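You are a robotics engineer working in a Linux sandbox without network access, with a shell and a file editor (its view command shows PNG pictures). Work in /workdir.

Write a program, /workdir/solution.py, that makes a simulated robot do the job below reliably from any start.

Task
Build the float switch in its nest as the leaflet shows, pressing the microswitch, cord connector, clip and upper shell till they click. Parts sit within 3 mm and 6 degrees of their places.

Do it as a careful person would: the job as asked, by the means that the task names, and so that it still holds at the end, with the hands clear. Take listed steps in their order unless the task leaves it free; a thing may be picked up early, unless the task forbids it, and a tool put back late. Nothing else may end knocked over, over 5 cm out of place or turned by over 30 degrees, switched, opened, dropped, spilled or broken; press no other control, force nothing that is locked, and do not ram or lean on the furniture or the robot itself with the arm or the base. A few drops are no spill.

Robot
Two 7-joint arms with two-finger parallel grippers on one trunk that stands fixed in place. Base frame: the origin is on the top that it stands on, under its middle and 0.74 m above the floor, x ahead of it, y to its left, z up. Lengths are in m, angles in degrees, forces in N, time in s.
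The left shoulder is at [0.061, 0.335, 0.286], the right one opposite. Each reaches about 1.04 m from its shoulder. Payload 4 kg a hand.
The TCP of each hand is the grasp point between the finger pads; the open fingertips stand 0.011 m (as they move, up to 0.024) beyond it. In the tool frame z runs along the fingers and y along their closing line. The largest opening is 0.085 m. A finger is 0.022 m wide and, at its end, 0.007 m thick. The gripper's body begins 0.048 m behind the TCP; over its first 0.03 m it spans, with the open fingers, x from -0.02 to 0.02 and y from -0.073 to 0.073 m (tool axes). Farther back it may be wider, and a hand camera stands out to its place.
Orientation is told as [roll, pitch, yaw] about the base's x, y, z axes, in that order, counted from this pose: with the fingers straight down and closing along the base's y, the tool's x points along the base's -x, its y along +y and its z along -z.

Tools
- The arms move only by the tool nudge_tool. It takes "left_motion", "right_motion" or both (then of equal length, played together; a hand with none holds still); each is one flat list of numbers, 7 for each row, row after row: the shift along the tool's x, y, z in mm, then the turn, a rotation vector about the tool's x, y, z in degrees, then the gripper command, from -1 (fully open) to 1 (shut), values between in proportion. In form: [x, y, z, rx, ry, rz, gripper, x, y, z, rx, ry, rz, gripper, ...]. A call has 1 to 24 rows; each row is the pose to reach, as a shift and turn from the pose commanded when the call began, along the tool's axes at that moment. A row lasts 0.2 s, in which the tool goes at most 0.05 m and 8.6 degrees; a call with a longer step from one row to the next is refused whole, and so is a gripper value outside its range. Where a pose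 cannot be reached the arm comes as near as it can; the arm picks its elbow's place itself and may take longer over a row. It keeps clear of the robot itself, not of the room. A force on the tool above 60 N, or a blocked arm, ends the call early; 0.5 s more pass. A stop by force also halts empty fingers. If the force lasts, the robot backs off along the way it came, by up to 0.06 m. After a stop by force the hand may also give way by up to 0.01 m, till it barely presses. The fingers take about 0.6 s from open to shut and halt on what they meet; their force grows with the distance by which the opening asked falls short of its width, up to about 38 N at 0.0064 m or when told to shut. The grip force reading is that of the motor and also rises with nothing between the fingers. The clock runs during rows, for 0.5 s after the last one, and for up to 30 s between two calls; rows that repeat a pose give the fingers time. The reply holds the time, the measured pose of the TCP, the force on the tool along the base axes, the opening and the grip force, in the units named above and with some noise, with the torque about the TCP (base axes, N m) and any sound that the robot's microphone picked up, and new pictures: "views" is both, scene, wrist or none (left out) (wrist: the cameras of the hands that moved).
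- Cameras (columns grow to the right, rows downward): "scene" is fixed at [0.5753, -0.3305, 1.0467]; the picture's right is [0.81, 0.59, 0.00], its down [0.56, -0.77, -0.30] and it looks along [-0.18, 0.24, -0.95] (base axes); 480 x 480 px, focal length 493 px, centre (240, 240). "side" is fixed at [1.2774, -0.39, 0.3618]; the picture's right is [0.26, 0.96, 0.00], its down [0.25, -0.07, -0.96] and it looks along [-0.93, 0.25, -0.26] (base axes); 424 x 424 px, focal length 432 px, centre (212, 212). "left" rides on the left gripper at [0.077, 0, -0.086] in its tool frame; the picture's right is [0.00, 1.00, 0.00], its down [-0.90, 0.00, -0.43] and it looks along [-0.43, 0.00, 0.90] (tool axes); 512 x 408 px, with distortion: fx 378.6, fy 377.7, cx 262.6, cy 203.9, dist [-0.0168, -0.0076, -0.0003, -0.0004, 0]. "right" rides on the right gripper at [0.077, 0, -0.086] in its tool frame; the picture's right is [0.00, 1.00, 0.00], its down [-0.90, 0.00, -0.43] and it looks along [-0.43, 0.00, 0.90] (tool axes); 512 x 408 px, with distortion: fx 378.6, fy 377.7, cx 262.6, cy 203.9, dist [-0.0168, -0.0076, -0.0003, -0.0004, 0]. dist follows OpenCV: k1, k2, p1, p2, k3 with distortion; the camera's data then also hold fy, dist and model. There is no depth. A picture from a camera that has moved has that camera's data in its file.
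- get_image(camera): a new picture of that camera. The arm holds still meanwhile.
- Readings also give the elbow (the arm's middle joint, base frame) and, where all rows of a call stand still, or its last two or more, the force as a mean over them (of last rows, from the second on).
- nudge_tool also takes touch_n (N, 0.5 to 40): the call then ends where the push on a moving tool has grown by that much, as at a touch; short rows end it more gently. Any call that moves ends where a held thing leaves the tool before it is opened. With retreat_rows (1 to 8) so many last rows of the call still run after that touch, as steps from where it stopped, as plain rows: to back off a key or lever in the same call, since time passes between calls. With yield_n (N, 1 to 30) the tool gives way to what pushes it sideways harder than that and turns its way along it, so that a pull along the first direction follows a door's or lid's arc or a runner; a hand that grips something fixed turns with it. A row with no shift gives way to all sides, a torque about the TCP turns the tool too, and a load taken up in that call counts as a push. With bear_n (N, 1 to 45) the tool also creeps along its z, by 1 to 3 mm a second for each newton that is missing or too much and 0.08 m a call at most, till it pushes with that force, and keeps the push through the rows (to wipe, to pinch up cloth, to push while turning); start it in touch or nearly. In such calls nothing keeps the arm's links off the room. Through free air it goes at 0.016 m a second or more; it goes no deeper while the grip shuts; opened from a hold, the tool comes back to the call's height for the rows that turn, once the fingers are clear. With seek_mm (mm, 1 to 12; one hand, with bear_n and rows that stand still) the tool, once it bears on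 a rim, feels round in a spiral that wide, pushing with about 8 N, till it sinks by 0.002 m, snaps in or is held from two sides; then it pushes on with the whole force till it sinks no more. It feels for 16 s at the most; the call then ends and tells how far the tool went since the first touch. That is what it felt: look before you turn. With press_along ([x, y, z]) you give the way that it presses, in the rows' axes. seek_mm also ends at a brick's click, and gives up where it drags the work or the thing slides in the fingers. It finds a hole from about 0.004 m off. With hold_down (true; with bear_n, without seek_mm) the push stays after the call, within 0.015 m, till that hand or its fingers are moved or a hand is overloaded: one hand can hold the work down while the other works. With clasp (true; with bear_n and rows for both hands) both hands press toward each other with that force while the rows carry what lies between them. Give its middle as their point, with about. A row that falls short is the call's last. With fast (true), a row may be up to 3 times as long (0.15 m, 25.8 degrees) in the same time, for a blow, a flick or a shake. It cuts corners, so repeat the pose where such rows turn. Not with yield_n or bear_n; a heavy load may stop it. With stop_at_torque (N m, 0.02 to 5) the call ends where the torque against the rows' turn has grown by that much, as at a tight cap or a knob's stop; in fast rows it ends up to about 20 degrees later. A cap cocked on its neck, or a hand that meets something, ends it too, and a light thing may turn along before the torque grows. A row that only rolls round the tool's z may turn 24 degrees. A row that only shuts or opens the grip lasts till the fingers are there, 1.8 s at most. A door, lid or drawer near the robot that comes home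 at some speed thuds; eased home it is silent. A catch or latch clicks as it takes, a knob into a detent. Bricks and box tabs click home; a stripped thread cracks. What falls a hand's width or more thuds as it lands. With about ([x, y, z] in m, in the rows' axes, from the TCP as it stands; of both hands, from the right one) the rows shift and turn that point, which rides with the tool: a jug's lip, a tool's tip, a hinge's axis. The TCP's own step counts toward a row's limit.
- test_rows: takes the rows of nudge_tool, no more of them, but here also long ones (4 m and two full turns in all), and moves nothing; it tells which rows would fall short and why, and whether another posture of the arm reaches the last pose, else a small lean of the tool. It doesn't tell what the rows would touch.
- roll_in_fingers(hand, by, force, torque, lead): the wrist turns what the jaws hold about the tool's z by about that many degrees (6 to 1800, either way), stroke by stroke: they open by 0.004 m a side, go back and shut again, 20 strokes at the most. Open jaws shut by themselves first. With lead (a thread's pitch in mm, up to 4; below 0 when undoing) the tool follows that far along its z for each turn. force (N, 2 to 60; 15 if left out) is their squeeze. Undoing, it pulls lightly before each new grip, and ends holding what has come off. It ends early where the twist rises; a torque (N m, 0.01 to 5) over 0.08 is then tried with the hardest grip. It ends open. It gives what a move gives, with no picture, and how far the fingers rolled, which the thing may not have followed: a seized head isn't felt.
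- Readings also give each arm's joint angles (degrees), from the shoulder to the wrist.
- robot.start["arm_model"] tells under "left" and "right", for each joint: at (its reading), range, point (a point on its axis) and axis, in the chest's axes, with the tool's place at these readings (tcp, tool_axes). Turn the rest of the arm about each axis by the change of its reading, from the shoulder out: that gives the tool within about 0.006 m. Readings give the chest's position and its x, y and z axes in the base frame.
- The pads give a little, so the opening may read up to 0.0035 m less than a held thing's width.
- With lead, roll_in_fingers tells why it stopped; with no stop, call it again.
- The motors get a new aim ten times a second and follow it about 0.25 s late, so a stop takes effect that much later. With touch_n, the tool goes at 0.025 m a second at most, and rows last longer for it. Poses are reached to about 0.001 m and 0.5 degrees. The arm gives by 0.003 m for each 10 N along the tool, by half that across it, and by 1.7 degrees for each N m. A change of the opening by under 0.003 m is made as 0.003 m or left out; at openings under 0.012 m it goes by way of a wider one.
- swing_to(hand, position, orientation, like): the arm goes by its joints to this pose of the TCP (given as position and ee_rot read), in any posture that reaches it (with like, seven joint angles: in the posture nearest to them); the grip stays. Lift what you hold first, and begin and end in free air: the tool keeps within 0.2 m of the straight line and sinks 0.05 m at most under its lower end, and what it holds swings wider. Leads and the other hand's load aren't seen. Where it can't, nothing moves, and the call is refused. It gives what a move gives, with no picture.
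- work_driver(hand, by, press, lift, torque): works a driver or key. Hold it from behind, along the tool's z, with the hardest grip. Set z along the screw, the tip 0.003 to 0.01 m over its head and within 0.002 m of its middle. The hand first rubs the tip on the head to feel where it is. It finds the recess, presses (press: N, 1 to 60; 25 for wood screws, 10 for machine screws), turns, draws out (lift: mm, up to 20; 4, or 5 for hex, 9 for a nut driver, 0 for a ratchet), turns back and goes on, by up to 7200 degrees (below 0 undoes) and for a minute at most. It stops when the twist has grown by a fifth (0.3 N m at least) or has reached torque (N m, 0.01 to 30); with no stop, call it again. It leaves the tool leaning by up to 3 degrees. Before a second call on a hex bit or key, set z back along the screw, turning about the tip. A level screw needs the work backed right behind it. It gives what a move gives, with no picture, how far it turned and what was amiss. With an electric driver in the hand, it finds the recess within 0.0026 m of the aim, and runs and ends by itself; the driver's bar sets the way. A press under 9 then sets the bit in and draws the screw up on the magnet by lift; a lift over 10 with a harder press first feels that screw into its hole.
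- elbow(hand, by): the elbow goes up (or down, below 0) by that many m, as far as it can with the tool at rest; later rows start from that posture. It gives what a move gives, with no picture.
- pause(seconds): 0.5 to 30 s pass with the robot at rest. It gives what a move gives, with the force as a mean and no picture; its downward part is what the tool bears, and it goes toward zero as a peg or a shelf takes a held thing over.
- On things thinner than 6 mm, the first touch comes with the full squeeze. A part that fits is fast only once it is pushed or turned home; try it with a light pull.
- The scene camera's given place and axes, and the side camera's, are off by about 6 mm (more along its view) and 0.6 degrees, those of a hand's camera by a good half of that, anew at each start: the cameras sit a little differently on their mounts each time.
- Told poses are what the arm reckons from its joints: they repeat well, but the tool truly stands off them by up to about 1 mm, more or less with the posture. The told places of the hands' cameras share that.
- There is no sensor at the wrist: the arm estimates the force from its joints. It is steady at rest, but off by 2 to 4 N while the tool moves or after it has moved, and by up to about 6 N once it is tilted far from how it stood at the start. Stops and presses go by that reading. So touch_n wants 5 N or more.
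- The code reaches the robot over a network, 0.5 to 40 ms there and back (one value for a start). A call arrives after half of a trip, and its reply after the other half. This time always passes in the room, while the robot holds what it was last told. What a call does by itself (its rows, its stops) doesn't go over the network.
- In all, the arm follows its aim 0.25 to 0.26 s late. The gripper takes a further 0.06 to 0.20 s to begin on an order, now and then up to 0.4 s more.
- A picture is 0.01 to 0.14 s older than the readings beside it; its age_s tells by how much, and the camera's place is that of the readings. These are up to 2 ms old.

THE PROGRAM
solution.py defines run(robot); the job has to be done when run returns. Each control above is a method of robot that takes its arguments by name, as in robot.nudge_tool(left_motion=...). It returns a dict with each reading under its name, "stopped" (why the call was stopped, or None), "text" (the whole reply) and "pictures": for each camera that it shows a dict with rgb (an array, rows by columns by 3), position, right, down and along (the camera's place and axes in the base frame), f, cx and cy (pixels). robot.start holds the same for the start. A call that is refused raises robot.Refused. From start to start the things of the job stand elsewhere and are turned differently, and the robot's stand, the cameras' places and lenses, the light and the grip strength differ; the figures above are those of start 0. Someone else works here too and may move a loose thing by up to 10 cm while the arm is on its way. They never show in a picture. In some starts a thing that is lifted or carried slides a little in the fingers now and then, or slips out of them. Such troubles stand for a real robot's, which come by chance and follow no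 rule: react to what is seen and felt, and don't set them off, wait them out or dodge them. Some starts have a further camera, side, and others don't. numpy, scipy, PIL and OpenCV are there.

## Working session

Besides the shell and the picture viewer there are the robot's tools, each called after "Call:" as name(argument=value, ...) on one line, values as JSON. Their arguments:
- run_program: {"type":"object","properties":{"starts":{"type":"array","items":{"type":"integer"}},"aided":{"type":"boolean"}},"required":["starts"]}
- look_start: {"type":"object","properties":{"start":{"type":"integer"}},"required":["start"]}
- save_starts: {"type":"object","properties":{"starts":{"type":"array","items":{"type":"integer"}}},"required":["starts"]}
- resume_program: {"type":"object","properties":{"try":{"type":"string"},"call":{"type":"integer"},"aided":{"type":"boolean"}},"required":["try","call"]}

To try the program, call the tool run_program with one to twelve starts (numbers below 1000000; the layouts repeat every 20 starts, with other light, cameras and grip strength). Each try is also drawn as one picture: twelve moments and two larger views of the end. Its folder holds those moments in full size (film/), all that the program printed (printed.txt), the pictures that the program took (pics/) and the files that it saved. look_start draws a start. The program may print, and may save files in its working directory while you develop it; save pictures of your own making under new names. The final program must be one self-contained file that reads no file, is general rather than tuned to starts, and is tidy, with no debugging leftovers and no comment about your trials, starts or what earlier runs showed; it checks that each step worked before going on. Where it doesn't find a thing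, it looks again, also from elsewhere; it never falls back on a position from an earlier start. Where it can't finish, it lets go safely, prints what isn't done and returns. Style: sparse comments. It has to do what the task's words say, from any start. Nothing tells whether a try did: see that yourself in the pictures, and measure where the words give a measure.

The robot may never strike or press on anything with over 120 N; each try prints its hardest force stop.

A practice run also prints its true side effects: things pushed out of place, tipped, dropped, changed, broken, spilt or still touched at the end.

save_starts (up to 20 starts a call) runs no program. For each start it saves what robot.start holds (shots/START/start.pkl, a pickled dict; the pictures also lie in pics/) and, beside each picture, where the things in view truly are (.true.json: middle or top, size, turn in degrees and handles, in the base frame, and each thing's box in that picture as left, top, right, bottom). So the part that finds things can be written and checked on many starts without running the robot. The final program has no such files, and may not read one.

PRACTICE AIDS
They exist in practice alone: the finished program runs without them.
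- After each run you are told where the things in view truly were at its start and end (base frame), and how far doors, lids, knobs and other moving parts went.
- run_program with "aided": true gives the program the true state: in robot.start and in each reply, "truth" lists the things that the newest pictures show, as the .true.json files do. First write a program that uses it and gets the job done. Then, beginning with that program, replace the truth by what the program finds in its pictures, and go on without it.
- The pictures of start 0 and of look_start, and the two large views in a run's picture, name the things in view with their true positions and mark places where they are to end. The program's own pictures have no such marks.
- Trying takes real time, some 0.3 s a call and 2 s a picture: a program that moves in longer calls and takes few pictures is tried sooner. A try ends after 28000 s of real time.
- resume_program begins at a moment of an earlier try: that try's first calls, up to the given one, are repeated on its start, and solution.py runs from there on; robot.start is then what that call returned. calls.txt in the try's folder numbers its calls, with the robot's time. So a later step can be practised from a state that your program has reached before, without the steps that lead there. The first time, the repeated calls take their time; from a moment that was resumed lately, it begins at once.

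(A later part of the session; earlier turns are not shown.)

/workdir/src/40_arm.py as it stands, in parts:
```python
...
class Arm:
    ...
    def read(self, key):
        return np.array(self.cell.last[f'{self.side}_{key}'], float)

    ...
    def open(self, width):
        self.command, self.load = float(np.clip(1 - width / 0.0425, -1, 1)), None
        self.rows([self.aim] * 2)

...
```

```bash
cd /workdir && cat tools/build.py && cat tools/rep.py && python3 tools/build.py && python3 -c "import ast;ast.parse(open('solution.py').read())" && wc -l solution.py && (python3 -m pyflakes solution.py 2>/dev/null | head) ; cp -r src src_037 && sed -n 280,340p src/40_arm.py && sed -n 1,100p src/50_cell.py
```

```text
import glob,sys,re
src=''.join(open(f).read() for f in sorted(glob.glob('/workdir/src/*.py')))
if 'final' in sys.argv:
    src=''.join(l for l in src.splitlines(True) if not l.rstrip().endswith('# dbg'))
else:
    src+=open('/workdir/tools/dbg.py').read()
    for f in sys.argv[1:]: src+=open(f).read()
compile(src,'solution.py','exec')
open('/workdir/solution.py','w').write(src); print(len(src.splitlines()),'lines')
import sys,glob,re
# rep.py first last : one block per run with the unusual lines
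a=int(sys.argv[1]); b=int(sys.argv[2]) if len(sys.argv)>2 else a
for d in sorted(glob.glob('/workdir/runs/*')):
    n=int(d.split('/')[-1].split('_')[0])
    if not a<=n<=b: continue
    try: L=open(d+'/notes.txt').read().splitlines()+[l for l in open(d+'/printed.txt').read().splitlines() if not l.startswith(('TROUBLE','ALL','END'))]
    except Exception: continue
    if '>>>>> LIVE' in L: L=L[L.index('>>>>> LIVE'):]
    snaps=sum('heard: snap' in l for l in L)
    print('##',d.split('/')[-1],'DONE' if any('ALL DONE' in l for l in L) else 'NOT DONE','snaps',snaps,[l for l in L if l.startswith('END')][-1:] )
    part=''; last=''; k=0
    for l in L:
        if re.search(r'\] (hardest press.*|stops so far: \d+)$',l) and 'stopped' not in l: continue
        if l.startswith('====='): part=l[6:].rsplit(' ',2)[0]
        odd=l.startswith(('TROUBLE','SLID','Traceback','set down','NOTE','astray ','   rivals')) or 'Error' in l or (l.startswith('   [') and 'as much as was asked' not in l and 'heard: snap' not in l)
        m=re.search(r'proud (\S+)',l)
        if m and float(m[1])>(8.6 if 'ball' in part and 'steel' in part else 2.3): odd=True
        if l.startswith('grasp') and not l.startswith('grasp (0, 0) True'): odd=True
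        if 'astray took' in l: odd=False
        if odd and k<int(sys.argv[3]) if len(sys.argv)>3 else odd and k<25: print('   ',part,':',l.strip()[:170]); k+=1
1944 lines
1944 solution.py
                via = self.chain.solve(shift(*p) @ DOWN @ turn(z=180), float(np.clip(q[2], -40, 40)))
                if via is None:
                    via = self.chain.solve(shift(*p) @ DOWN @ turn(z=90), float(np.clip(q[2], -40, 40)))
                if via is not None:
                    via[6] = (start[6] if share < 0.3 else goal[6]) if len(vias) or share < 0.3 else q[6]
                    vias.append(via)
            if vias and all(self.clearance(q, opening) > need for q in vias):
                path = through(vias)
                if path:
                    return path
        raise Trouble(f'no free way for the {self.side} arm')

    def swing(self, q, splits=2):
        """Goes to a posture by the joints; where that is refused, in two halves."""
        T = self.chain.forward(q)[0]
        rpy = Rotation.from_matrix((T @ DOWN)[:3, :3]).as_euler('xyz', degrees=True)
        try:
            self.cell.call('swing_to', hand=self.side, position=(T[:3, 3] + self.offset).tolist(),
                           orientation=rpy.tolist(), like=q.tolist())
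        except self.cell.robot.Refused:
            if not splits:
                raise
            self.swing((self.joints + q) / 2, splits - 1)
            return self.swing(q, splits - 1)
        self.aim = T
        self.arrive()
        self.check()

    def posture(self, poses, opening=0.085, need=0.008, others=None):
        """Joint angles for the first pose, with an elbow that suits all of the poses, and a cost."""
        cost = None
        for swivel in (0, 20, -20, 40, -40):
            qs = []
            for T in poses:
                q = self.chain.solve(T, swivel, qs[-1] if qs else None)
                if q is None or (qs and abs(q[6] - qs[-1][6]) > 90):
                    break
                qs.append(q)
            else:
                room = min(self.clearance(q, opening, others) for q in qs)
                if room > need:
                    return qs[0], abs(swivel) / 40 + max(0, 0.04 - room) / 0.02
                cost = math.inf
        return None, cost

    def rests(self):
        """Folded postures that hold the hand high."""
        turns = (30, 60, 5) if self.side == 'left' else (-55, -20, 10)
        return [np.array([j1, -6, 0, 66, 0, 108, np.clip(self.joints[6], -150, 150)]) for j1 in turns]

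    def go(self, goal):
        if np.abs(goal - self.joints).max() > 1.5:
            self.rise_clear()
            for q in self.route(goal, max(self.width, 0.03)):
                self.swing(q)

    def park(self):
        if self.pose[2, 3] < 0.5:
            self.go(next((q for q in self.rests() if self.clearance(q) > 0.02), self.rests()[0]))


# ---------------------------------------------------------------- the bench and what is on it

NEST = Model(nest_solids())
BOLTS = Model([loft([level(circle(x, y, 5, 6), z) for z in (7, 12)]) for x in (-71, 81) for y in (-41, 41)])
SEAT = shift(z=0.008)
SHEET = Model([box(-215, 215, -3, 300, -1, 0)])
SHEET_SLOPE = 63.2
AHEAD = shift(0.35, -0.15)
LOOKOUTS = ((0, 0), (0.22, 0.08), (-0.22, 0.08), (0.2, -0.2), (-0.2, -0.2), (0, 0.1), (0, -0.15))


def on_bench(pose):
    return lean(pose) < 1.5 and pose[2, 3] < 0.003


class Relief:
    """How high some triangles stand over each millimetre of the bench, with a margin round them."""
    CORNER, SIZE = np.array([-0.5, -1.0]), 1700

    def __init__(self, faces):
        heights, tops = np.zeros((self.SIZE, self.SIZE), np.float32), faces[..., 2].max(1)
        for k in np.argsort(tops):
            cv2.fillConvexPoly(heights, self.cells(faces[k]), float(tops[k]))
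        self.heights = cv2.dilate(heights, cv2.getStructuringElement(cv2.MORPH_ELLIPSE, (5, 5)))

    def cells(self, pts):
        return np.clip(np.round((pts[:, :2] - self.CORNER) / MM), 0, self.SIZE - 1).astype(np.int32)

    def under(self, pts):
        column, row = self.cells(pts).T
        return self.heights[row, column]

    def room(self, pts):
        """The least height of some points over it."""
        return (pts[:, 2] - self.under(pts)).min()


class Cell:
    """The robot, and where the nest, the leaflet and the parts were last seen."""

    def __init__(self, robot):
        self.robot, self.last, self.clicks = robot, robot.start, 0
        self.arms = [Arm(self, 'right'), Arm(self, 'left')]
        self.parts, self.built = leaflet_parts(), []
        self.nest = self.surveyed = self.leaflet = self.scene_fix = self.charts = None

    def call(self, name, **arguments):
        self.last = getattr(self.robot, name)(**arguments)
        trace(self, name, arguments)  # dbg
        self.clicks += sum(line.count('snap') + line.count('click')
                           for line in self.last['text'].splitlines() if line.startswith('heard'))
        return self.last

    def room_gap(self, spheres):
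        """Least distance of spheres from the leaflet and the wall behind it."""
        z, radius = spheres[:, 2], spheres[:, 3]
        if self.leaflet is None:
            return (z - radius - 0.24).min()
        across, depth, _ = apply(inv(self.leaflet), spheres[:, :3]).T
        slope = math.radians(SHEET_SLOPE)
        sheet = np.max([z * math.cos(slope) - depth * math.sin(slope), z - 0.27, np.abs(across) - 0.22], axis=0)
        back = self.nest[:2, 1] * np.sign(self.nest[:2, 1] @ self.leaflet[:2, 1])
        wall = max(self.leaflet[:2, 3] @ back + 0.2, *(arm.chain.foot @ back + 0.11 for arm in self.arms))
        return (np.minimum(sheet, wall - spheres[:, :2] @ back) - radius).min()

    def relief(self, leave):
        """The nest and all parts but one."""
        faces = [NEST.faces(self.nest), BOLTS.faces(self.nest)]
        for part in self.parts:
            if part is not leave and part.pose is not None:
                faces.append(part.model.faces(part.pose))
            elif part is not leave and part.spot is not None:
                drum = loft([level(circle(0, 0, 0.7 * part.radius / MM), z) for z in (0, part.model.high[2] / MM)])
                faces.append(Model([drum]).faces(shift(*part.spot)))
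        return Relief(np.vstack(faces))

    def top(self):
        """The height of what is built."""
        return max([NEST.high[2]] + [part.pose[2, 3] + part.model.high[2] for part in self.built])

    def headroom(self):
        """The height at which the fingers and their load pass over everything."""
        return max(self.top(), 0.029) + 0.025 + 0.025 * any(part.astray for part in self.parts)

    def body(self, viewer=None):
        """Spheres over the robot, but for the arm that holds the camera."""
        spheres = [MAST]
        for arm in self.arms:
            spheres += arm.chain.spheres(arm.joints, arm.width)[:1 if arm is viewer else 3]
        return np.vstack(spheres)

    def covers(self, leave=None):
        """The faces of the nest and of what is built in it."""
        return [NEST.faces(self.nest)] + [part.model.faces(part.pose) for part in self.built if part is not leave]

    def chart(self, view):
        fixed = [] if self.leaflet is None else [SHEET.faces(self.leaflet @ turn(x=SHEET_SLOPE)), *self.covers()]
        return Chart(view, self.body(view.arm) if view.body is None else view.body, fixed)

    def reach(self, arm, poses, opening):
```

Call:
run_program(starts=[57,58,59,60,61,62,63,64,65,66,67,68])

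```text
start 57: the program ran to its end; ended at 521 s after 300 calls; force stops 0; side effects: none; picture: runs/037_start57/film.png
truly, at the start (base frame, m): lower shell middle [0.237, -0.215, 0.009], turned -153.0 degrees; ball cage middle [0.228, -0.037, 0.008], turned 174.0 degrees; striker middle [0.246, 0.037, 0.01], turned 39.0 degrees; steel ball middle [0.603, -0.134, 0.01], turned -58.0 degrees; microswitch middle [0.188, 0.02, 0.005], turned 32.0 degrees; cord connector middle [0.335, -0.267, 0.008], turned -166.0 degrees; cage clip middle [0.464, -0.175, 0.008], turned -143.0 degrees; upper shell middle [0.488, 0.031, 0.014], turned -61.0 degrees; leaflet middle [0.425, 0.257, 0.133], turned -8.0 degrees
truly, at the end (base frame, m): lower shell middle [0.402, -0.1, 0.017], turned 0.0 degrees; ball cage middle [0.386, -0.099, 0.02], turned 0.0 degrees; striker middle [0.407, -0.1, 0.025], turned 0.0 degrees; steel ball middle [0.382, -0.099, 0.024], turned -77.0 degrees; microswitch middle [0.425, -0.1, 0.023], turned 0.0 degrees; cord connector middle [0.46, -0.1, 0.022], turned 1.0 degrees; cage clip middle [0.386, -0.099, 0.032], turned -180.0 degrees; upper shell middle [0.402, -0.1, 0.032], turned 1.0 degrees
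Trouble: the ball cage slipped out of the fingers
The float switch is built.
END sim time 520.8 calls 298 real 461

start 58: the program ran to its end; ended at 391 s after 255 calls; force stops 0; side effects: none; picture: runs/037_start58/film.png
truly, at the start (base frame, m): lower shell middle [0.419, 0.093, 0.009], turned -31.0 degrees; ball cage middle [0.41, -0.292, 0.008], turned 68.0 degrees; striker middle [0.361, 0.008, 0.01], turned -75.0 degrees; steel ball middle [0.172, -0.244, 0.01], turned 32.0 degrees; microswitch middle [0.243, 0.118, 0.005], turned -42.0 degrees; cord connector middle [0.301, 0.018, 0.008], turned 66.0 degrees; cage clip middle [0.201, 0.056, 0.008], turned 124.0 degrees; upper shell middle [0.314, -0.427, 0.014], turned 11.0 degrees; leaflet middle [0.652, -0.093, 0.133], turned -84.0 degrees
truly, at the end (base frame, m): lower shell middle [0.3, -0.152, 0.017], turned -90.0 degrees; ball cage middle [0.299, -0.135, 0.02], turned -90.0 degrees; striker middle [0.299, -0.157, 0.025], turned -90.0 degrees; steel ball middle [0.299, -0.131, 0.024], turned 42.0 degrees; microswitch middle [0.3, -0.175, 0.023], turned -90.0 degrees; cord connector middle [0.3, -0.21, 0.022], turned -90.0 degrees; cage clip middle [0.299, -0.135, 0.032], turned 90.0 degrees; upper shell middle [0.3, -0.152, 0.032], turned -90.0 degrees
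Trouble: the lower shell is not as it was seen
The float switch is built.
END sim time 390.7 calls 255 real 343

start 59: the program ran to its end; ended at 418 s after 276 calls; force stops 0; side effects: none; picture: runs/037_start59/film.png
truly, at the start (base frame, m): lower shell middle [0.384, -0.19, 0.009], turned -65.0 degrees; ball cage middle [0.294, -0.211, 0.008], turned -40.0 degrees; striker middle [0.474, -0.254, 0.01], turned -18.0 degrees; steel ball middle [0.57, 0.015, 0.01], turned -27.0 degrees; microswitch middle [0.554, 0.079, 0.005], turned -58.0 degrees; cord connector middle [0.608, -0.203, 0.008], turned 94.0 degrees; cage clip middle [0.23, -0.009, 0.008], turned 26.0 degrees; upper shell middle [0.662, -0.059, 0.014], turned 115.0 degrees; leaflet middle [0.558, 0.25, 0.133], turned 11.0 degrees
truly, at the end (base frame, m): lower shell middle [0.502, -0.1, 0.017], turned 0.0 degrees; ball cage middle [0.484, -0.1, 0.02], turned 0.0 degrees; striker middle [0.505, -0.101, 0.025], turned 0.0 degrees; steel ball middle [0.481, -0.101, 0.024], turned -27.0 degrees; microswitch middle [0.524, -0.1, 0.023], turned 0.0 degrees; cord connector middle [0.56, -0.1, 0.022], turned 0.0 degrees; cage clip middle [0.484, -0.1, 0.032], turned 0.0 degrees; upper shell middle [0.502, -0.1, 0.032], turned 0.0 degrees
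The float switch is built.
END sim time 418.0 calls 276 real 373

start 60: the program ran to its end; ended at 414 s after 262 calls; force stops 0; side effects: none; picture: runs/037_start60/film.png
truly, at the start (base frame, m): lower shell middle [0.15, 0.067, 0.009], turned -81.0 degrees; ball cage middle [0.26, -0.038, 0.008], turned 13.0 degrees; striker middle [0.405, -0.215, 0.01], turned -114.0 degrees; steel ball middle [0.501, -0.2, 0.01], turned -26.0 degrees; microswitch middle [0.28, -0.171, 0.005], turned 154.0 degrees; cord connector middle [0.424, 0.046, 0.008], turned -91.0 degrees; cage clip middle [0.721, -0.03, 0.008], turned 28.0 degrees; upper shell middle [0.514, -0.35, 0.014], turned -64.0 degrees; leaflet middle [0.433, 0.254, 0.133], turned -5.0 degrees
truly, at the end (base frame, m): lower shell middle [0.452, -0.1, 0.017], turned 0.0 degrees; ball cage middle [0.434, -0.1, 0.02], turned 0.0 degrees; striker middle [0.456, -0.1, 0.025], turned 0.0 degrees; steel ball middle [0.431, -0.1, 0.024], turned -26.0 degrees; microswitch middle [0.475, -0.1, 0.023], turned 1.0 degrees; cord connector middle [0.51, -0.1, 0.022], turned 0.0 degrees; cage clip middle [0.434, -0.1, 0.032], turned -180.0 degrees; upper shell middle [0.452, -0.1, 0.032], turned 1.0 degrees
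The float switch is built.
END sim time 413.6 calls 262 real 370

start 61: the program ran to its end; ended at 353 s after 238 calls; force stops 0; side effects: none; picture: runs/037_start61/film.png
truly, at the start (base frame, m): lower shell middle [0.41, 0.081, 0.009], turned 147.0 degrees; ball cage middle [0.294, -0.182, 0.008], turned 87.0 degrees; striker middle [0.281, -0.077, 0.01], turned 38.0 degrees; steel ball middle [0.616, -0.081, 0.01], turned -126.0 degrees; microswitch middle [0.184, -0.176, 0.005], turned 151.0 degrees; cord connector middle [0.528, 0.001, 0.008], turned -111.0 degrees; cage clip middle [0.734, -0.087, 0.008], turned 59.0 degrees; upper shell middle [0.399, -0.247, 0.014], turned 166.0 degrees; leaflet middle [0.417, 0.258, 0.133], turned 3.0 degrees
truly, at the end (base frame, m): lower shell middle [0.452, -0.1, 0.017], turned 0.0 degrees; ball cage middle [0.435, -0.1, 0.02], turned -1.0 degrees; striker middle [0.457, -0.101, 0.025], turned 0.0 degrees; steel ball middle [0.431, -0.101, 0.024], turned -127.0 degrees; microswitch middle [0.474, -0.1, 0.023], turned -1.0 degrees; cord connector middle [0.51, -0.1, 0.022], turned 0.0 degrees; cage clip middle [0.435, -0.1, 0.032], turned 179.0 degrees; upper shell middle [0.452, -0.1, 0.032], turned -1.0 degrees
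The float switch is built.
END sim time 353.3 calls 238 real 329

start 62: the program ran to its end; ended at 481 s after 340 calls; force stops 0; side effects: none; picture: runs/037_start62/film.png
truly, at the start (base frame, m): lower shell middle [0.35, -0.112, 0.009], turned -92.0 degrees; ball cage middle [0.387, 0.141, 0.008], turned -87.0 degrees; striker middle [0.209, 0.006, 0.01], turned -44.0 degrees; steel ball middle [0.564, 0.045, 0.01], turned -83.0 degrees; microswitch middle [0.273, -0.054, 0.005], turned 0.0 degrees; cord connector middle [0.524, 0.041, 0.008], turned -58.0 degrees; cage clip middle [0.723, 0.064, 0.008], turned -30.0 degrees; upper shell middle [0.7, -0.053, 0.014], turned 21.0 degrees; leaflet middle [0.498, 0.31, 0.133], turned -5.0 degrees
truly, at the end (base frame, m): lower shell middle [0.502, -0.05, 0.017], turned 0.0 degrees; ball cage middle [0.485, -0.051, 0.02], turned 0.0 degrees; striker middle [0.506, -0.05, 0.025], turned 1.0 degrees; steel ball middle [0.48, -0.051, 0.024], turned -82.0 degrees; microswitch middle [0.524, -0.05, 0.023], turned 0.0 degrees; cord connector middle [0.56, -0.05, 0.022], turned 0.0 degrees; cage clip middle [0.485, -0.051, 0.032], turned 0.0 degrees; upper shell middle [0.502, -0.05, 0.032], turned 0.0 degrees
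Trouble: the cord connector is not as it was seen
Trouble: the upper shell does not go in
The float switch is built.
END sim time 481.1 calls 340 real 455

start 63: the program ran to its end; ended at 349 s after 245 calls; force stops 0; side effects: none; picture: runs/037_start63/film.png
truly, at the start (base frame, m): lower shell middle [0.366, -0.175, 0.009], turned -130.0 degrees; ball cage middle [0.321, -0.013, 0.008], turned -74.0 degrees; striker middle [0.319, 0.103, 0.01], turned -34.0 degrees; steel ball middle [0.739, 0.13, 0.01], turned -36.0 degrees; microswitch middle [0.38, -0.06, 0.005], turned 35.0 degrees; cord connector middle [0.524, -0.183, 0.008], turned 55.0 degrees; cage clip middle [0.537, 0.112, 0.008], turned 80.0 degrees; upper shell middle [0.639, 0.064, 0.014], turned 91.0 degrees; leaflet middle [0.592, 0.299, 0.133], turned -4.0 degrees
truly, at the end (base frame, m): lower shell middle [0.502, -0.05, 0.017], turned 0.0 degrees; ball cage middle [0.485, -0.05, 0.02], turned 1.0 degrees; striker middle [0.506, -0.05, 0.025], turned 0.0 degrees; steel ball middle [0.481, -0.051, 0.024], turned -38.0 degrees; microswitch middle [0.524, -0.05, 0.023], turned 0.0 degrees; cord connector middle [0.56, -0.05, 0.022], turned 0.0 degrees; cage clip middle [0.485, -0.05, 0.032], turned 1.0 degrees; upper shell middle [0.502, -0.05, 0.032], turned 0.0 degrees
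The float switch is built.
END sim time 348.5 calls 245 real 324

start 64: the program ran to its end; ended at 393 s after 254 calls; force stops 0; side effects: none; picture: runs/037_start64/film.png
truly, at the start (base frame, m): lower shell middle [0.324, -0.122, 0.009], turned -131.0 degrees; ball cage middle [0.33, 0.086, 0.008], turned 59.0 degrees; striker middle [0.371, -0.033, 0.01], turned -122.0 degrees; steel ball middle [0.641, -0.205, 0.01], turned -66.0 degrees; microswitch middle [0.496, -0.167, 0.005], turned 162.0 degrees; cord connector middle [0.553, -0.14, 0.008], turned 41.0 degrees; cage clip middle [0.668, 0.072, 0.008], turned 80.0 degrees; upper shell middle [0.414, 0.084, 0.014], turned -93.0 degrees; leaflet middle [0.404, 0.276, 0.133], turned -6.0 degrees
truly, at the end (base frame, m): lower shell middle [0.502, -0.05, 0.017], turned 0.0 degrees; ball cage middle [0.485, -0.05, 0.02], turned 0.0 degrees; striker middle [0.507, -0.05, 0.025], turned -1.0 degrees; steel ball middle [0.482, -0.05, 0.024], turned -47.0 degrees; microswitch middle [0.524, -0.05, 0.023], turned 0.0 degrees; cord connector middle [0.56, -0.05, 0.022], turned 0.0 degrees; cage clip middle [0.485, -0.05, 0.032], turned 0.0 degrees; upper shell middle [0.502, -0.05, 0.032], turned 0.0 degrees
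Trouble: the ball cage is not as it was seen
The float switch is built.
END sim time 393.4 calls 254 real 354

start 65: the program ran to its end; ended at 503 s after 308 calls; force stops 0; side effects: none; picture: runs/037_start65/film.png
truly, at the start (base frame, m): lower shell middle [0.007, -0.187, 0.009], turned 12.0 degrees; ball cage middle [0.406, -0.356, 0.008], turned 54.0 degrees; striker middle [0.128, -0.214, 0.01], turned 89.0 degrees; steel ball middle [0.228, -0.368, 0.01], turned -153.0 degrees; microswitch middle [0.268, -0.092, 0.005], turned -126.0 degrees; cord connector middle [0.501, -0.311, 0.008], turned 19.0 degrees; cage clip middle [0.365, -0.154, 0.008], turned 108.0 degrees; upper shell middle [0.296, -0.534, 0.014], turned 110.0 degrees; leaflet middle [0.544, -0.04, 0.133], turned -53.0 degrees
truly, at the end (base frame, m): lower shell middle [0.284, -0.284, 0.017], turned -45.0 degrees; ball cage middle [0.272, -0.272, 0.02], turned -45.0 degrees; striker middle [0.288, -0.287, 0.025], turned -45.0 degrees; steel ball middle [0.27, -0.269, 0.024], turned -117.0 degrees; microswitch middle [0.3, -0.3, 0.023], turned -45.0 degrees; cord connector middle [0.325, -0.325, 0.022], turned -45.0 degrees; cage clip middle [0.272, -0.272, 0.032], turned 135.0 degrees; upper shell middle [0.284, -0.284, 0.032], turned -45.0 degrees
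The float switch is built.
END sim time 503.1 calls 308 real 442

start 66: the program ran to its end; ended at 517 s after 295 calls; force stops 0; side effects: none; picture: runs/037_start66/film.png
truly, at the start (base frame, m): lower shell middle [0.236, 0.009, 0.009], turned -178.0 degrees; ball cage middle [0.338, -0.026, 0.008], turned -172.0 degrees; striker middle [0.258, -0.158, 0.01], turned -166.0 degrees; steel ball middle [0.606, 0.062, 0.01], turned -115.0 degrees; microswitch middle [0.328, 0.138, 0.005], turned 106.0 degrees; cord connector middle [0.605, -0.143, 0.008], turned -151.0 degrees; cage clip middle [0.399, -0.219, 0.008], turned 163.0 degrees; upper shell middle [0.809, -0.122, 0.014], turned -49.0 degrees; leaflet middle [0.594, 0.275, 0.133], turned 19.0 degrees
truly, at the end (base frame, m): lower shell middle [0.502, -0.05, 0.017], turned 0.0 degrees; ball cage middle [0.485, -0.05, 0.02], turned 0.0 degrees; striker middle [0.507, -0.05, 0.025], turned 0.0 degrees; steel ball middle [0.482, -0.049, 0.024], turned -112.0 degrees; microswitch middle [0.524, -0.05, 0.023], turned 1.0 degrees; cord connector middle [0.56, -0.05, 0.022], turned 0.0 degrees; cage clip middle [0.485, -0.05, 0.032], turned 180.0 degrees; upper shell middle [0.502, -0.05, 0.032], turned 0.0 degrees
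Trouble: the lower shell is not as it was seen
The float switch is built.
END sim time 517.1 calls 295 real 442

start 67: the program ran to its end; ended at 560 s after 369 calls; force stops 0; side effects: none; picture: runs/037_start67/film.png
truly, at the start (base frame, m): lower shell middle [0.163, 0.049, 0.009], turned 22.0 degrees; ball cage middle [0.17, -0.044, 0.008], turned 35.0 degrees; striker middle [0.189, -0.11, 0.01], turned 60.0 degrees; steel ball middle [0.422, 0.036, 0.01], turned 54.0 degrees; microswitch middle [0.099, 0.134, 0.005], turned -166.0 degrees; cord connector middle [0.385, -0.237, 0.008], turned -70.0 degrees; cage clip middle [0.121, -0.172, 0.008], turned 24.0 degrees; upper shell middle [0.435, -0.084, 0.014], turned -114.0 degrees; leaflet middle [0.639, -0.073, 0.133], turned -87.0 degrees
truly, at the end (base frame, m): lower shell middle [0.3, -0.052, 0.017], turned -90.0 degrees; ball cage middle [0.3, -0.034, 0.02], turned -90.0 degrees; steel ball middle [0.301, -0.031, 0.024], turned 45.0 degrees; microswitch middle [0.3, -0.075, 0.023], turned -90.0 degrees; cord connector middle [0.3, -0.11, 0.022], turned -90.0 degrees; cage clip middle [0.3, -0.034, 0.032], turned 90.0 degrees; upper shell middle [0.3, -0.052, 0.032], turned -90.0 degrees
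Trouble: the cord connector does not go in
The float switch is built.
END sim time 559.6 calls 369 real 508

start 68: the program ran to its end; ended at 383 s after 245 calls; force stops 0; side effects: none; picture: runs/037_start68/film.png
truly, at the start (base frame, m): lower shell middle [0.147, -0.121, 0.009], turned -99.0 degrees; ball cage middle [0.419, 0.028, 0.008], turned 77.0 degrees; striker middle [0.272, -0.134, 0.01], turned 108.0 degrees; steel ball middle [0.472, -0.055, 0.01], turned -112.0 degrees; microswitch middle [0.081, -0.164, 0.005], turned -112.0 degrees; cord connector middle [0.31, 0.033, 0.008], turned 69.0 degrees; cage clip middle [0.508, 0.067, 0.008], turned 62.0 degrees; upper shell middle [0.406, -0.206, 0.014], turned -16.0 degrees; leaflet middle [0.42, 0.278, 0.133], turned 11.0 degrees
truly, at the end (base frame, m): lower shell middle [0.302, -0.051, 0.017], turned 0.0 degrees; ball cage middle [0.285, -0.051, 0.02], turned 0.0 degrees; striker middle [0.305, -0.051, 0.025], turned 0.0 degrees; steel ball middle [0.282, -0.051, 0.024], turned -72.0 degrees; microswitch middle [0.324, -0.051, 0.023], turned -1.0 degrees; cord connector middle [0.36, -0.051, 0.022], turned 0.0 degrees; cage clip middle [0.285, -0.051, 0.032], turned -1.0 degrees; upper shell middle [0.302, -0.051, 0.032], turned 0.0 degrees
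Trouble: the ball cage is not as it was seen
The float switch is built.
END sim time 382.7 calls 245 real 338
```

```bash
cd /workdir && python3 tools/rep.py 37 37 40
```

```text
## 037_start57 DONE snaps 4 ['END sim time 520.8 calls 298 real 461']
    ball cage : [swing_to t=194.3] stopped (left hand): the held thing left the tool; the commanded pose is now the measured one
    ball cage : NOTE resync (42.6 9.3 -0.3 | -0.1 0.2 -45.5)
    ball cage : TROUBLE the ball cage slipped out of the fingers 194.3 121
    ball cage : astray ball cage score 14.898 share 0.798 [ 291.4 -167.     8.1] yaw 57.504 lean 179.982
    ball cage : grasp (48, 0) False right width 0.046 lie 90.001
    ball cage : set down at (262.0 -107.9 13.5 | 90.0 -0.0 -89.9)
    ball cage : astray ball cage score 9.237 share 0.433 [ 253.7 -107.    13. ] yaw 90.496 lean 90.004
    ball cage : grasp (36, 0) False left width 0.046 lie 0.0
    ball cage : set down at (254.0 -108.0 0.0 | 0.0 0.0 -89.9)
    ball cage : astray ball cage score 22.244 share 0.716 [ 254.3 -107.7    7.7] yaw -89.346 lean 0.006
    upper shell : SLID (0.1 -0.1 -0.5 | 0.0 -1.0 -0.2) kept 0.524 free 0.821 px 1.362
## 037_start58 DONE snaps 4 ['END sim time 390.7 calls 255 real 343']
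    lower shell : TROUBLE the lower shell is not as it was seen 39.6 31
    striker : SLID (-0.5 -0.1 -0.0 | 0.1 2.7 -0.1) kept 0.442 free 0.786 px 1.563
    upper shell : SLID (0.4 -0.2 1.3 | 0.0 -3.3 -0.4) kept 0.647 free 0.932 px 1.537
    upper shell : down (0.9 -0.1 6.1 | -0.1 -3.4 -0.6) [ 0.  -0.2  2.5] proud 9.001
    upper shell : down (-0.1 0.2 2.5 | 0.1 0.1 -0.1) [ 1.2 -0.6  1.7] proud 2.572
## 037_start59 DONE snaps 4 ['END sim time 418.0 calls 276 real 373']
    cord connector : down (0.3 0.1 2.4 | 0.0 0.1 -0.2) [-0.7 -1.4  1. ] proud 2.405
    ball cage : grasp (-8, 0) False left width 0.027 lie 0.0
    ball cage : set down at (298.2 -135.8 0.0 | 0.0 0.0 0.1)
    ball cage : astray ball cage score 20.994 share 0.752 [ 298.8 -136.     8.5] yaw -0.044 lean 0.013
## 037_start60 DONE snaps 4 ['END sim time 413.6 calls 262 real 370']
    clip : grasp (8, 0) False right width 0.033 lie 0.0
    clip : set down at (638.0 -40.1 0.0 | 0.0 0.0 -0.1)
    clip : astray clip score 19.996 share 0.762 [638.1 -40.    7.2] yaw 179.76 lean 0.015
## 037_start61 DONE snaps 4 ['END sim time 353.3 calls 238 real 329']
    upper shell : SLID (-0.2 -0.2 -0.2 | 0.0 -0.7 -0.5) kept 0.524 free 0.829 px 1.462
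## 037_start62 DONE snaps 4 ['END sim time 481.1 calls 340 real 455']
    lower shell : NOTE resync (-1.3 -1.7 -0.1 | -0.1 -0.3 0.2)
    lower shell : SLID (0.9 0.1 -1.6 | -0.1 3.8 0.3) kept 0.331 free 0.667 px 5.959
    microswitch : SLID (0.9 0.2 -2.4 | 0.0 -0.3 -0.0) kept 0.179 free 0.663 px 2.528
    cord connector : TROUBLE the cord connector is not as it was seen 131.3 92
    ball cage : SLID (0.3 0.0 -1.3 | 0.0 -0.3 0.1) kept 0.347 free 0.605 px 3.178
    upper shell : SLID (-0.7 -0.1 -1.3 | -0.0 2.6 -0.1) kept 0.531 free 0.833 px 1.838
    upper shell : down (0.3 -0.1 16.1 | -0.3 2.7 -0.1) [-0.3 -1.3  1.3] proud 18.57
    upper shell : SLID (-0.4 -0.0 -1.0 | -0.0 2.8 -0.1) kept 0.583 free 0.856 px 1.656
    upper shell : down (1.0 0.1 15.8 | 0.1 2.7 -0.2) [ 0.7 -0.1  1.7] proud 18.161
    upper shell : SLID (-0.5 -0.0 -0.8 | -0.0 2.7 -0.1) kept 0.601 free 0.86 px 1.615
    upper shell : down (0.6 0.5 15.8 | -0.1 2.8 -0.2) [ 0.3 -1.3  0.7] proud 18.27
    upper shell : SLID (0.8 0.0 1.6 | 0.0 -4.1 -0.1) kept 0.543 free 0.836 px 3.292
    upper shell : down (2.1 0.4 8.8 | 0.1 -4.1 -0.3) [ 0.3 -0.6  2.8] proud 12.243
    upper shell : SLID (-0.4 0.0 -1.0 | -0.1 2.2 0.1) kept 0.622 free 0.861 px 1.655
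    upper shell : down (1.3 -0.4 16.1 | -0.1 2.2 0.0) [ 1.  -1.5  1.2] proud 18.025
    upper shell : SLID (0.6 0.0 1.7 | 0.0 -3.8 -0.0) kept 0.572 free 0.863 px 3.095
    upper shell : down (2.1 0.6 9.0 | 0.3 -4.0 -0.0) [-1.1 -1.4  1.3] proud 12.515
    upper shell : SLID (-0.4 -0.0 -1.2 | -0.1 2.5 0.1) kept 0.577 free 0.813 px 1.818
    upper shell : down (2.1 0.3 16.0 | -0.1 2.2 -0.1) [0.1 0.2 1.6] proud 17.953
    upper shell : NOTE resync (-1.7 0.9 -0.0 | -0.1 -0.1 -0.0)
    upper shell : SLID (0.6 0.0 1.7 | 0.1 -3.9 0.0) kept 0.526 free 0.902 px 2.795
    upper shell : down (0.7 -0.1 5.3 | 0.0 -4.2 0.0) [-2.4 -2.1  8.7] proud 8.81
    upper shell : TROUBLE the upper shell does not go in 407.7 295
    upper shell : set down at (478.9 -198.4 0.0 | 0.0 0.0 -0.3)
    upper shell : SLID (2.2 0.0 -0.8 | -0.0 0.1 0.4) kept 0.327 free 0.792 px 4.973
    upper shell : SLID (-0.8 0.1 -0.1 | 0.0 0.6 0.3) kept 0.53 free 0.779 px 1.45
## 037_start63 DONE snaps 4 ['END sim time 348.5 calls 245 real 324']
    upper shell : down (1.0 -0.3 2.3 | -0.1 -0.3 -0.0) [ 0.3 -0.6  3.1] proud 2.538
## 037_start64 DONE snaps 4 ['END sim time 393.4 calls 254 real 354']
    ball cage : TROUBLE the ball cage is not as it was seen 157.2 109
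    upper shell : down (0.5 0.4 2.1 | 0.2 -0.2 0.1) [-2.3 -2.   4.5] proud 2.352
## 037_start65 DONE snaps 4 ['END sim time 503.1 calls 308 real 442']
    lower shell : SLID (0.6 0.1 -1.0 | 0.1 1.9 0.2) kept 0.405 free 0.713 px 3.138
    cord connector : SLID (0.2 -0.1 -1.9 | -0.0 -1.8 0.1) kept 0.409 free 0.73 px 4.114
    ball cage : grasp (0, 0) False right width 0.027 lie 0.0
    ball cage : set down at (446.0 -276.0 0.0 | 0.0 0.0 -45.0)
    ball cage : astray ball cage score 18.692 share 0.665 [ 446.5 -275.6    7.8] yaw -45.195 lean 0.012
    ball cage : grasp (0, 0) False right width 0.027 lie 0.0
    ball cage : set down at (422.0 -252.0 0.0 | 0.0 0.0 -45.0)
    ball cage : astray ball cage score 17.785 share 0.654 [ 422.2 -252.1    7.2] yaw -45.062 lean 0.009
    ball cage : SLID (0.1 -0.0 -1.4 | 0.0 -0.0 -0.0) kept 0.52 free 0.734 px 2.762
    upper shell : grasp (0, 0) False right width 0.057 lie 0.0
    upper shell : set down at (446.3 -252.3 0.0 | 0.0 0.0 -45.0)
    upper shell : astray upper shell score 18.972 share 0.892 [ 448.8 -254.    13.9] yaw -44.824 lean 0.021
## 037_start66 DONE snaps 4 ['END sim time 517.1 calls 295 real 442']
    lower shell : TROUBLE the lower shell is not as it was seen 46.0 29
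    microswitch : grasp (0, -6) False right width 0.028 lie 0.0
    microswitch : set down at (349.2 65.9 0.0 | 0.0 0.0 -0.1)
    microswitch : astray microswitch score 13.95 share 0.783 [350.8  66.2   4.3] yaw 0.081 lean 179.872
    cord connector : down (0.4 0.1 2.4 | -0.1 0.2 -0.1) [-1.3 -0.8  4.5] proud 2.444
    upper shell : grasp (-8, 6) False right width 0.057 lie 0.0
    upper shell : set down at (710.4 -30.1 0.0 | 0.0 0.0 -0.1)
    upper shell : astray upper shell score 20.308 share 0.949 [711.1 -29.9  13.7] yaw -0.034 lean 0.029
    upper shell : down (0.6 -0.1 2.2 | -0.0 -0.1 -0.1) [-0.4 -0.8  3. ] proud 2.313
## 037_start67 DONE snaps 4 ['END sim time 559.6 calls 369 real 508']
    lower shell : grasp (8, 0) False left width 0.052 lie 0.0
    lower shell : set down at (254.0 121.7 0.0 | 0.0 0.0 -90.1)
    lower shell : astray lower shell score 29.668 share 0.745 [254.2 121.9   8. ] yaw -90.035 lean 0.037
    cord connector : SLID (0.8 -0.0 1.3 | -0.0 3.3 -0.1) kept 0.334 free 0.549 px 1.709
    cord connector : down (0.1 0.6 5.3 | -0.1 0.4 0.3) [ 1.  -0.5  1.7] proud 5.382
    cord connector : down (0.4 0.2 5.2 | 0.1 0.6 0.0) [-0.9  0.3  2.1] proud 5.358
    cord connector : NOTE resync (1.9 0.5 -0.1 | 0.1 0.2 -0.1)
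    cord connector : down (-0.5 0.7 5.1 | -0.1 0.5 0.0) [-0.7  0.3  1.4] proud 5.22
    cord connector : down (0.8 0.6 5.1 | 0.1 0.4 -0.0) [-1.1 -3.9 -0.4] proud 5.221
    cord connector : down (-0.2 -0.1 10.7 | -0.0 0.4 0.0) [-0.8  1.2  0.9] proud 10.789
    cord connector : down (0.1 0.2 5.2 | 0.1 0.6 0.0) [-2.  -0.7  0.7] proud 5.359
    cord connector : SLID (0.7 -0.0 1.5 | -0.0 2.9 0.1) kept 0.488 free 0.675 px 1.544
    cord connector : down (1.0 0.4 12.9 | -0.1 2.9 0.1) [-0.3 -0.4  0. ] proud 13.53
    cord connector : down (0.2 0.3 12.1 | 0.0 0.2 0.1) [ 0.4  0.  -1.4] proud 12.146
    cord connector : TROUBLE the cord connector does not go in 233.7 164
    cord connector : set down at (302.0 -189.1 0.0 | 0.0 0.0 -90.1)
    cord connector : SLID (-0.6 0.0 -3.7 | -0.0 -6.9 -0.2) kept 0.487 free 0.715 px 5.46
    clip : astray clip score 3.815 share 0.219 [296.7 -39.2  31.5] yaw 88.014 lean 116.63
    clip : astray clip score 17.99 share 0.633 [ 121.3 -172.5    7.9] yaw -156.098 lean 0.01
    clip : SLID (0.2 -0.0 -2.2 | -0.0 -0.1 0.1) kept 0.338 free 0.623 px 5.395
## 037_start68 DONE snaps 4 ['END sim time 382.7 calls 245 real 338']
    ball cage : TROUBLE the ball cage is not as it was seen 184.9 115
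```

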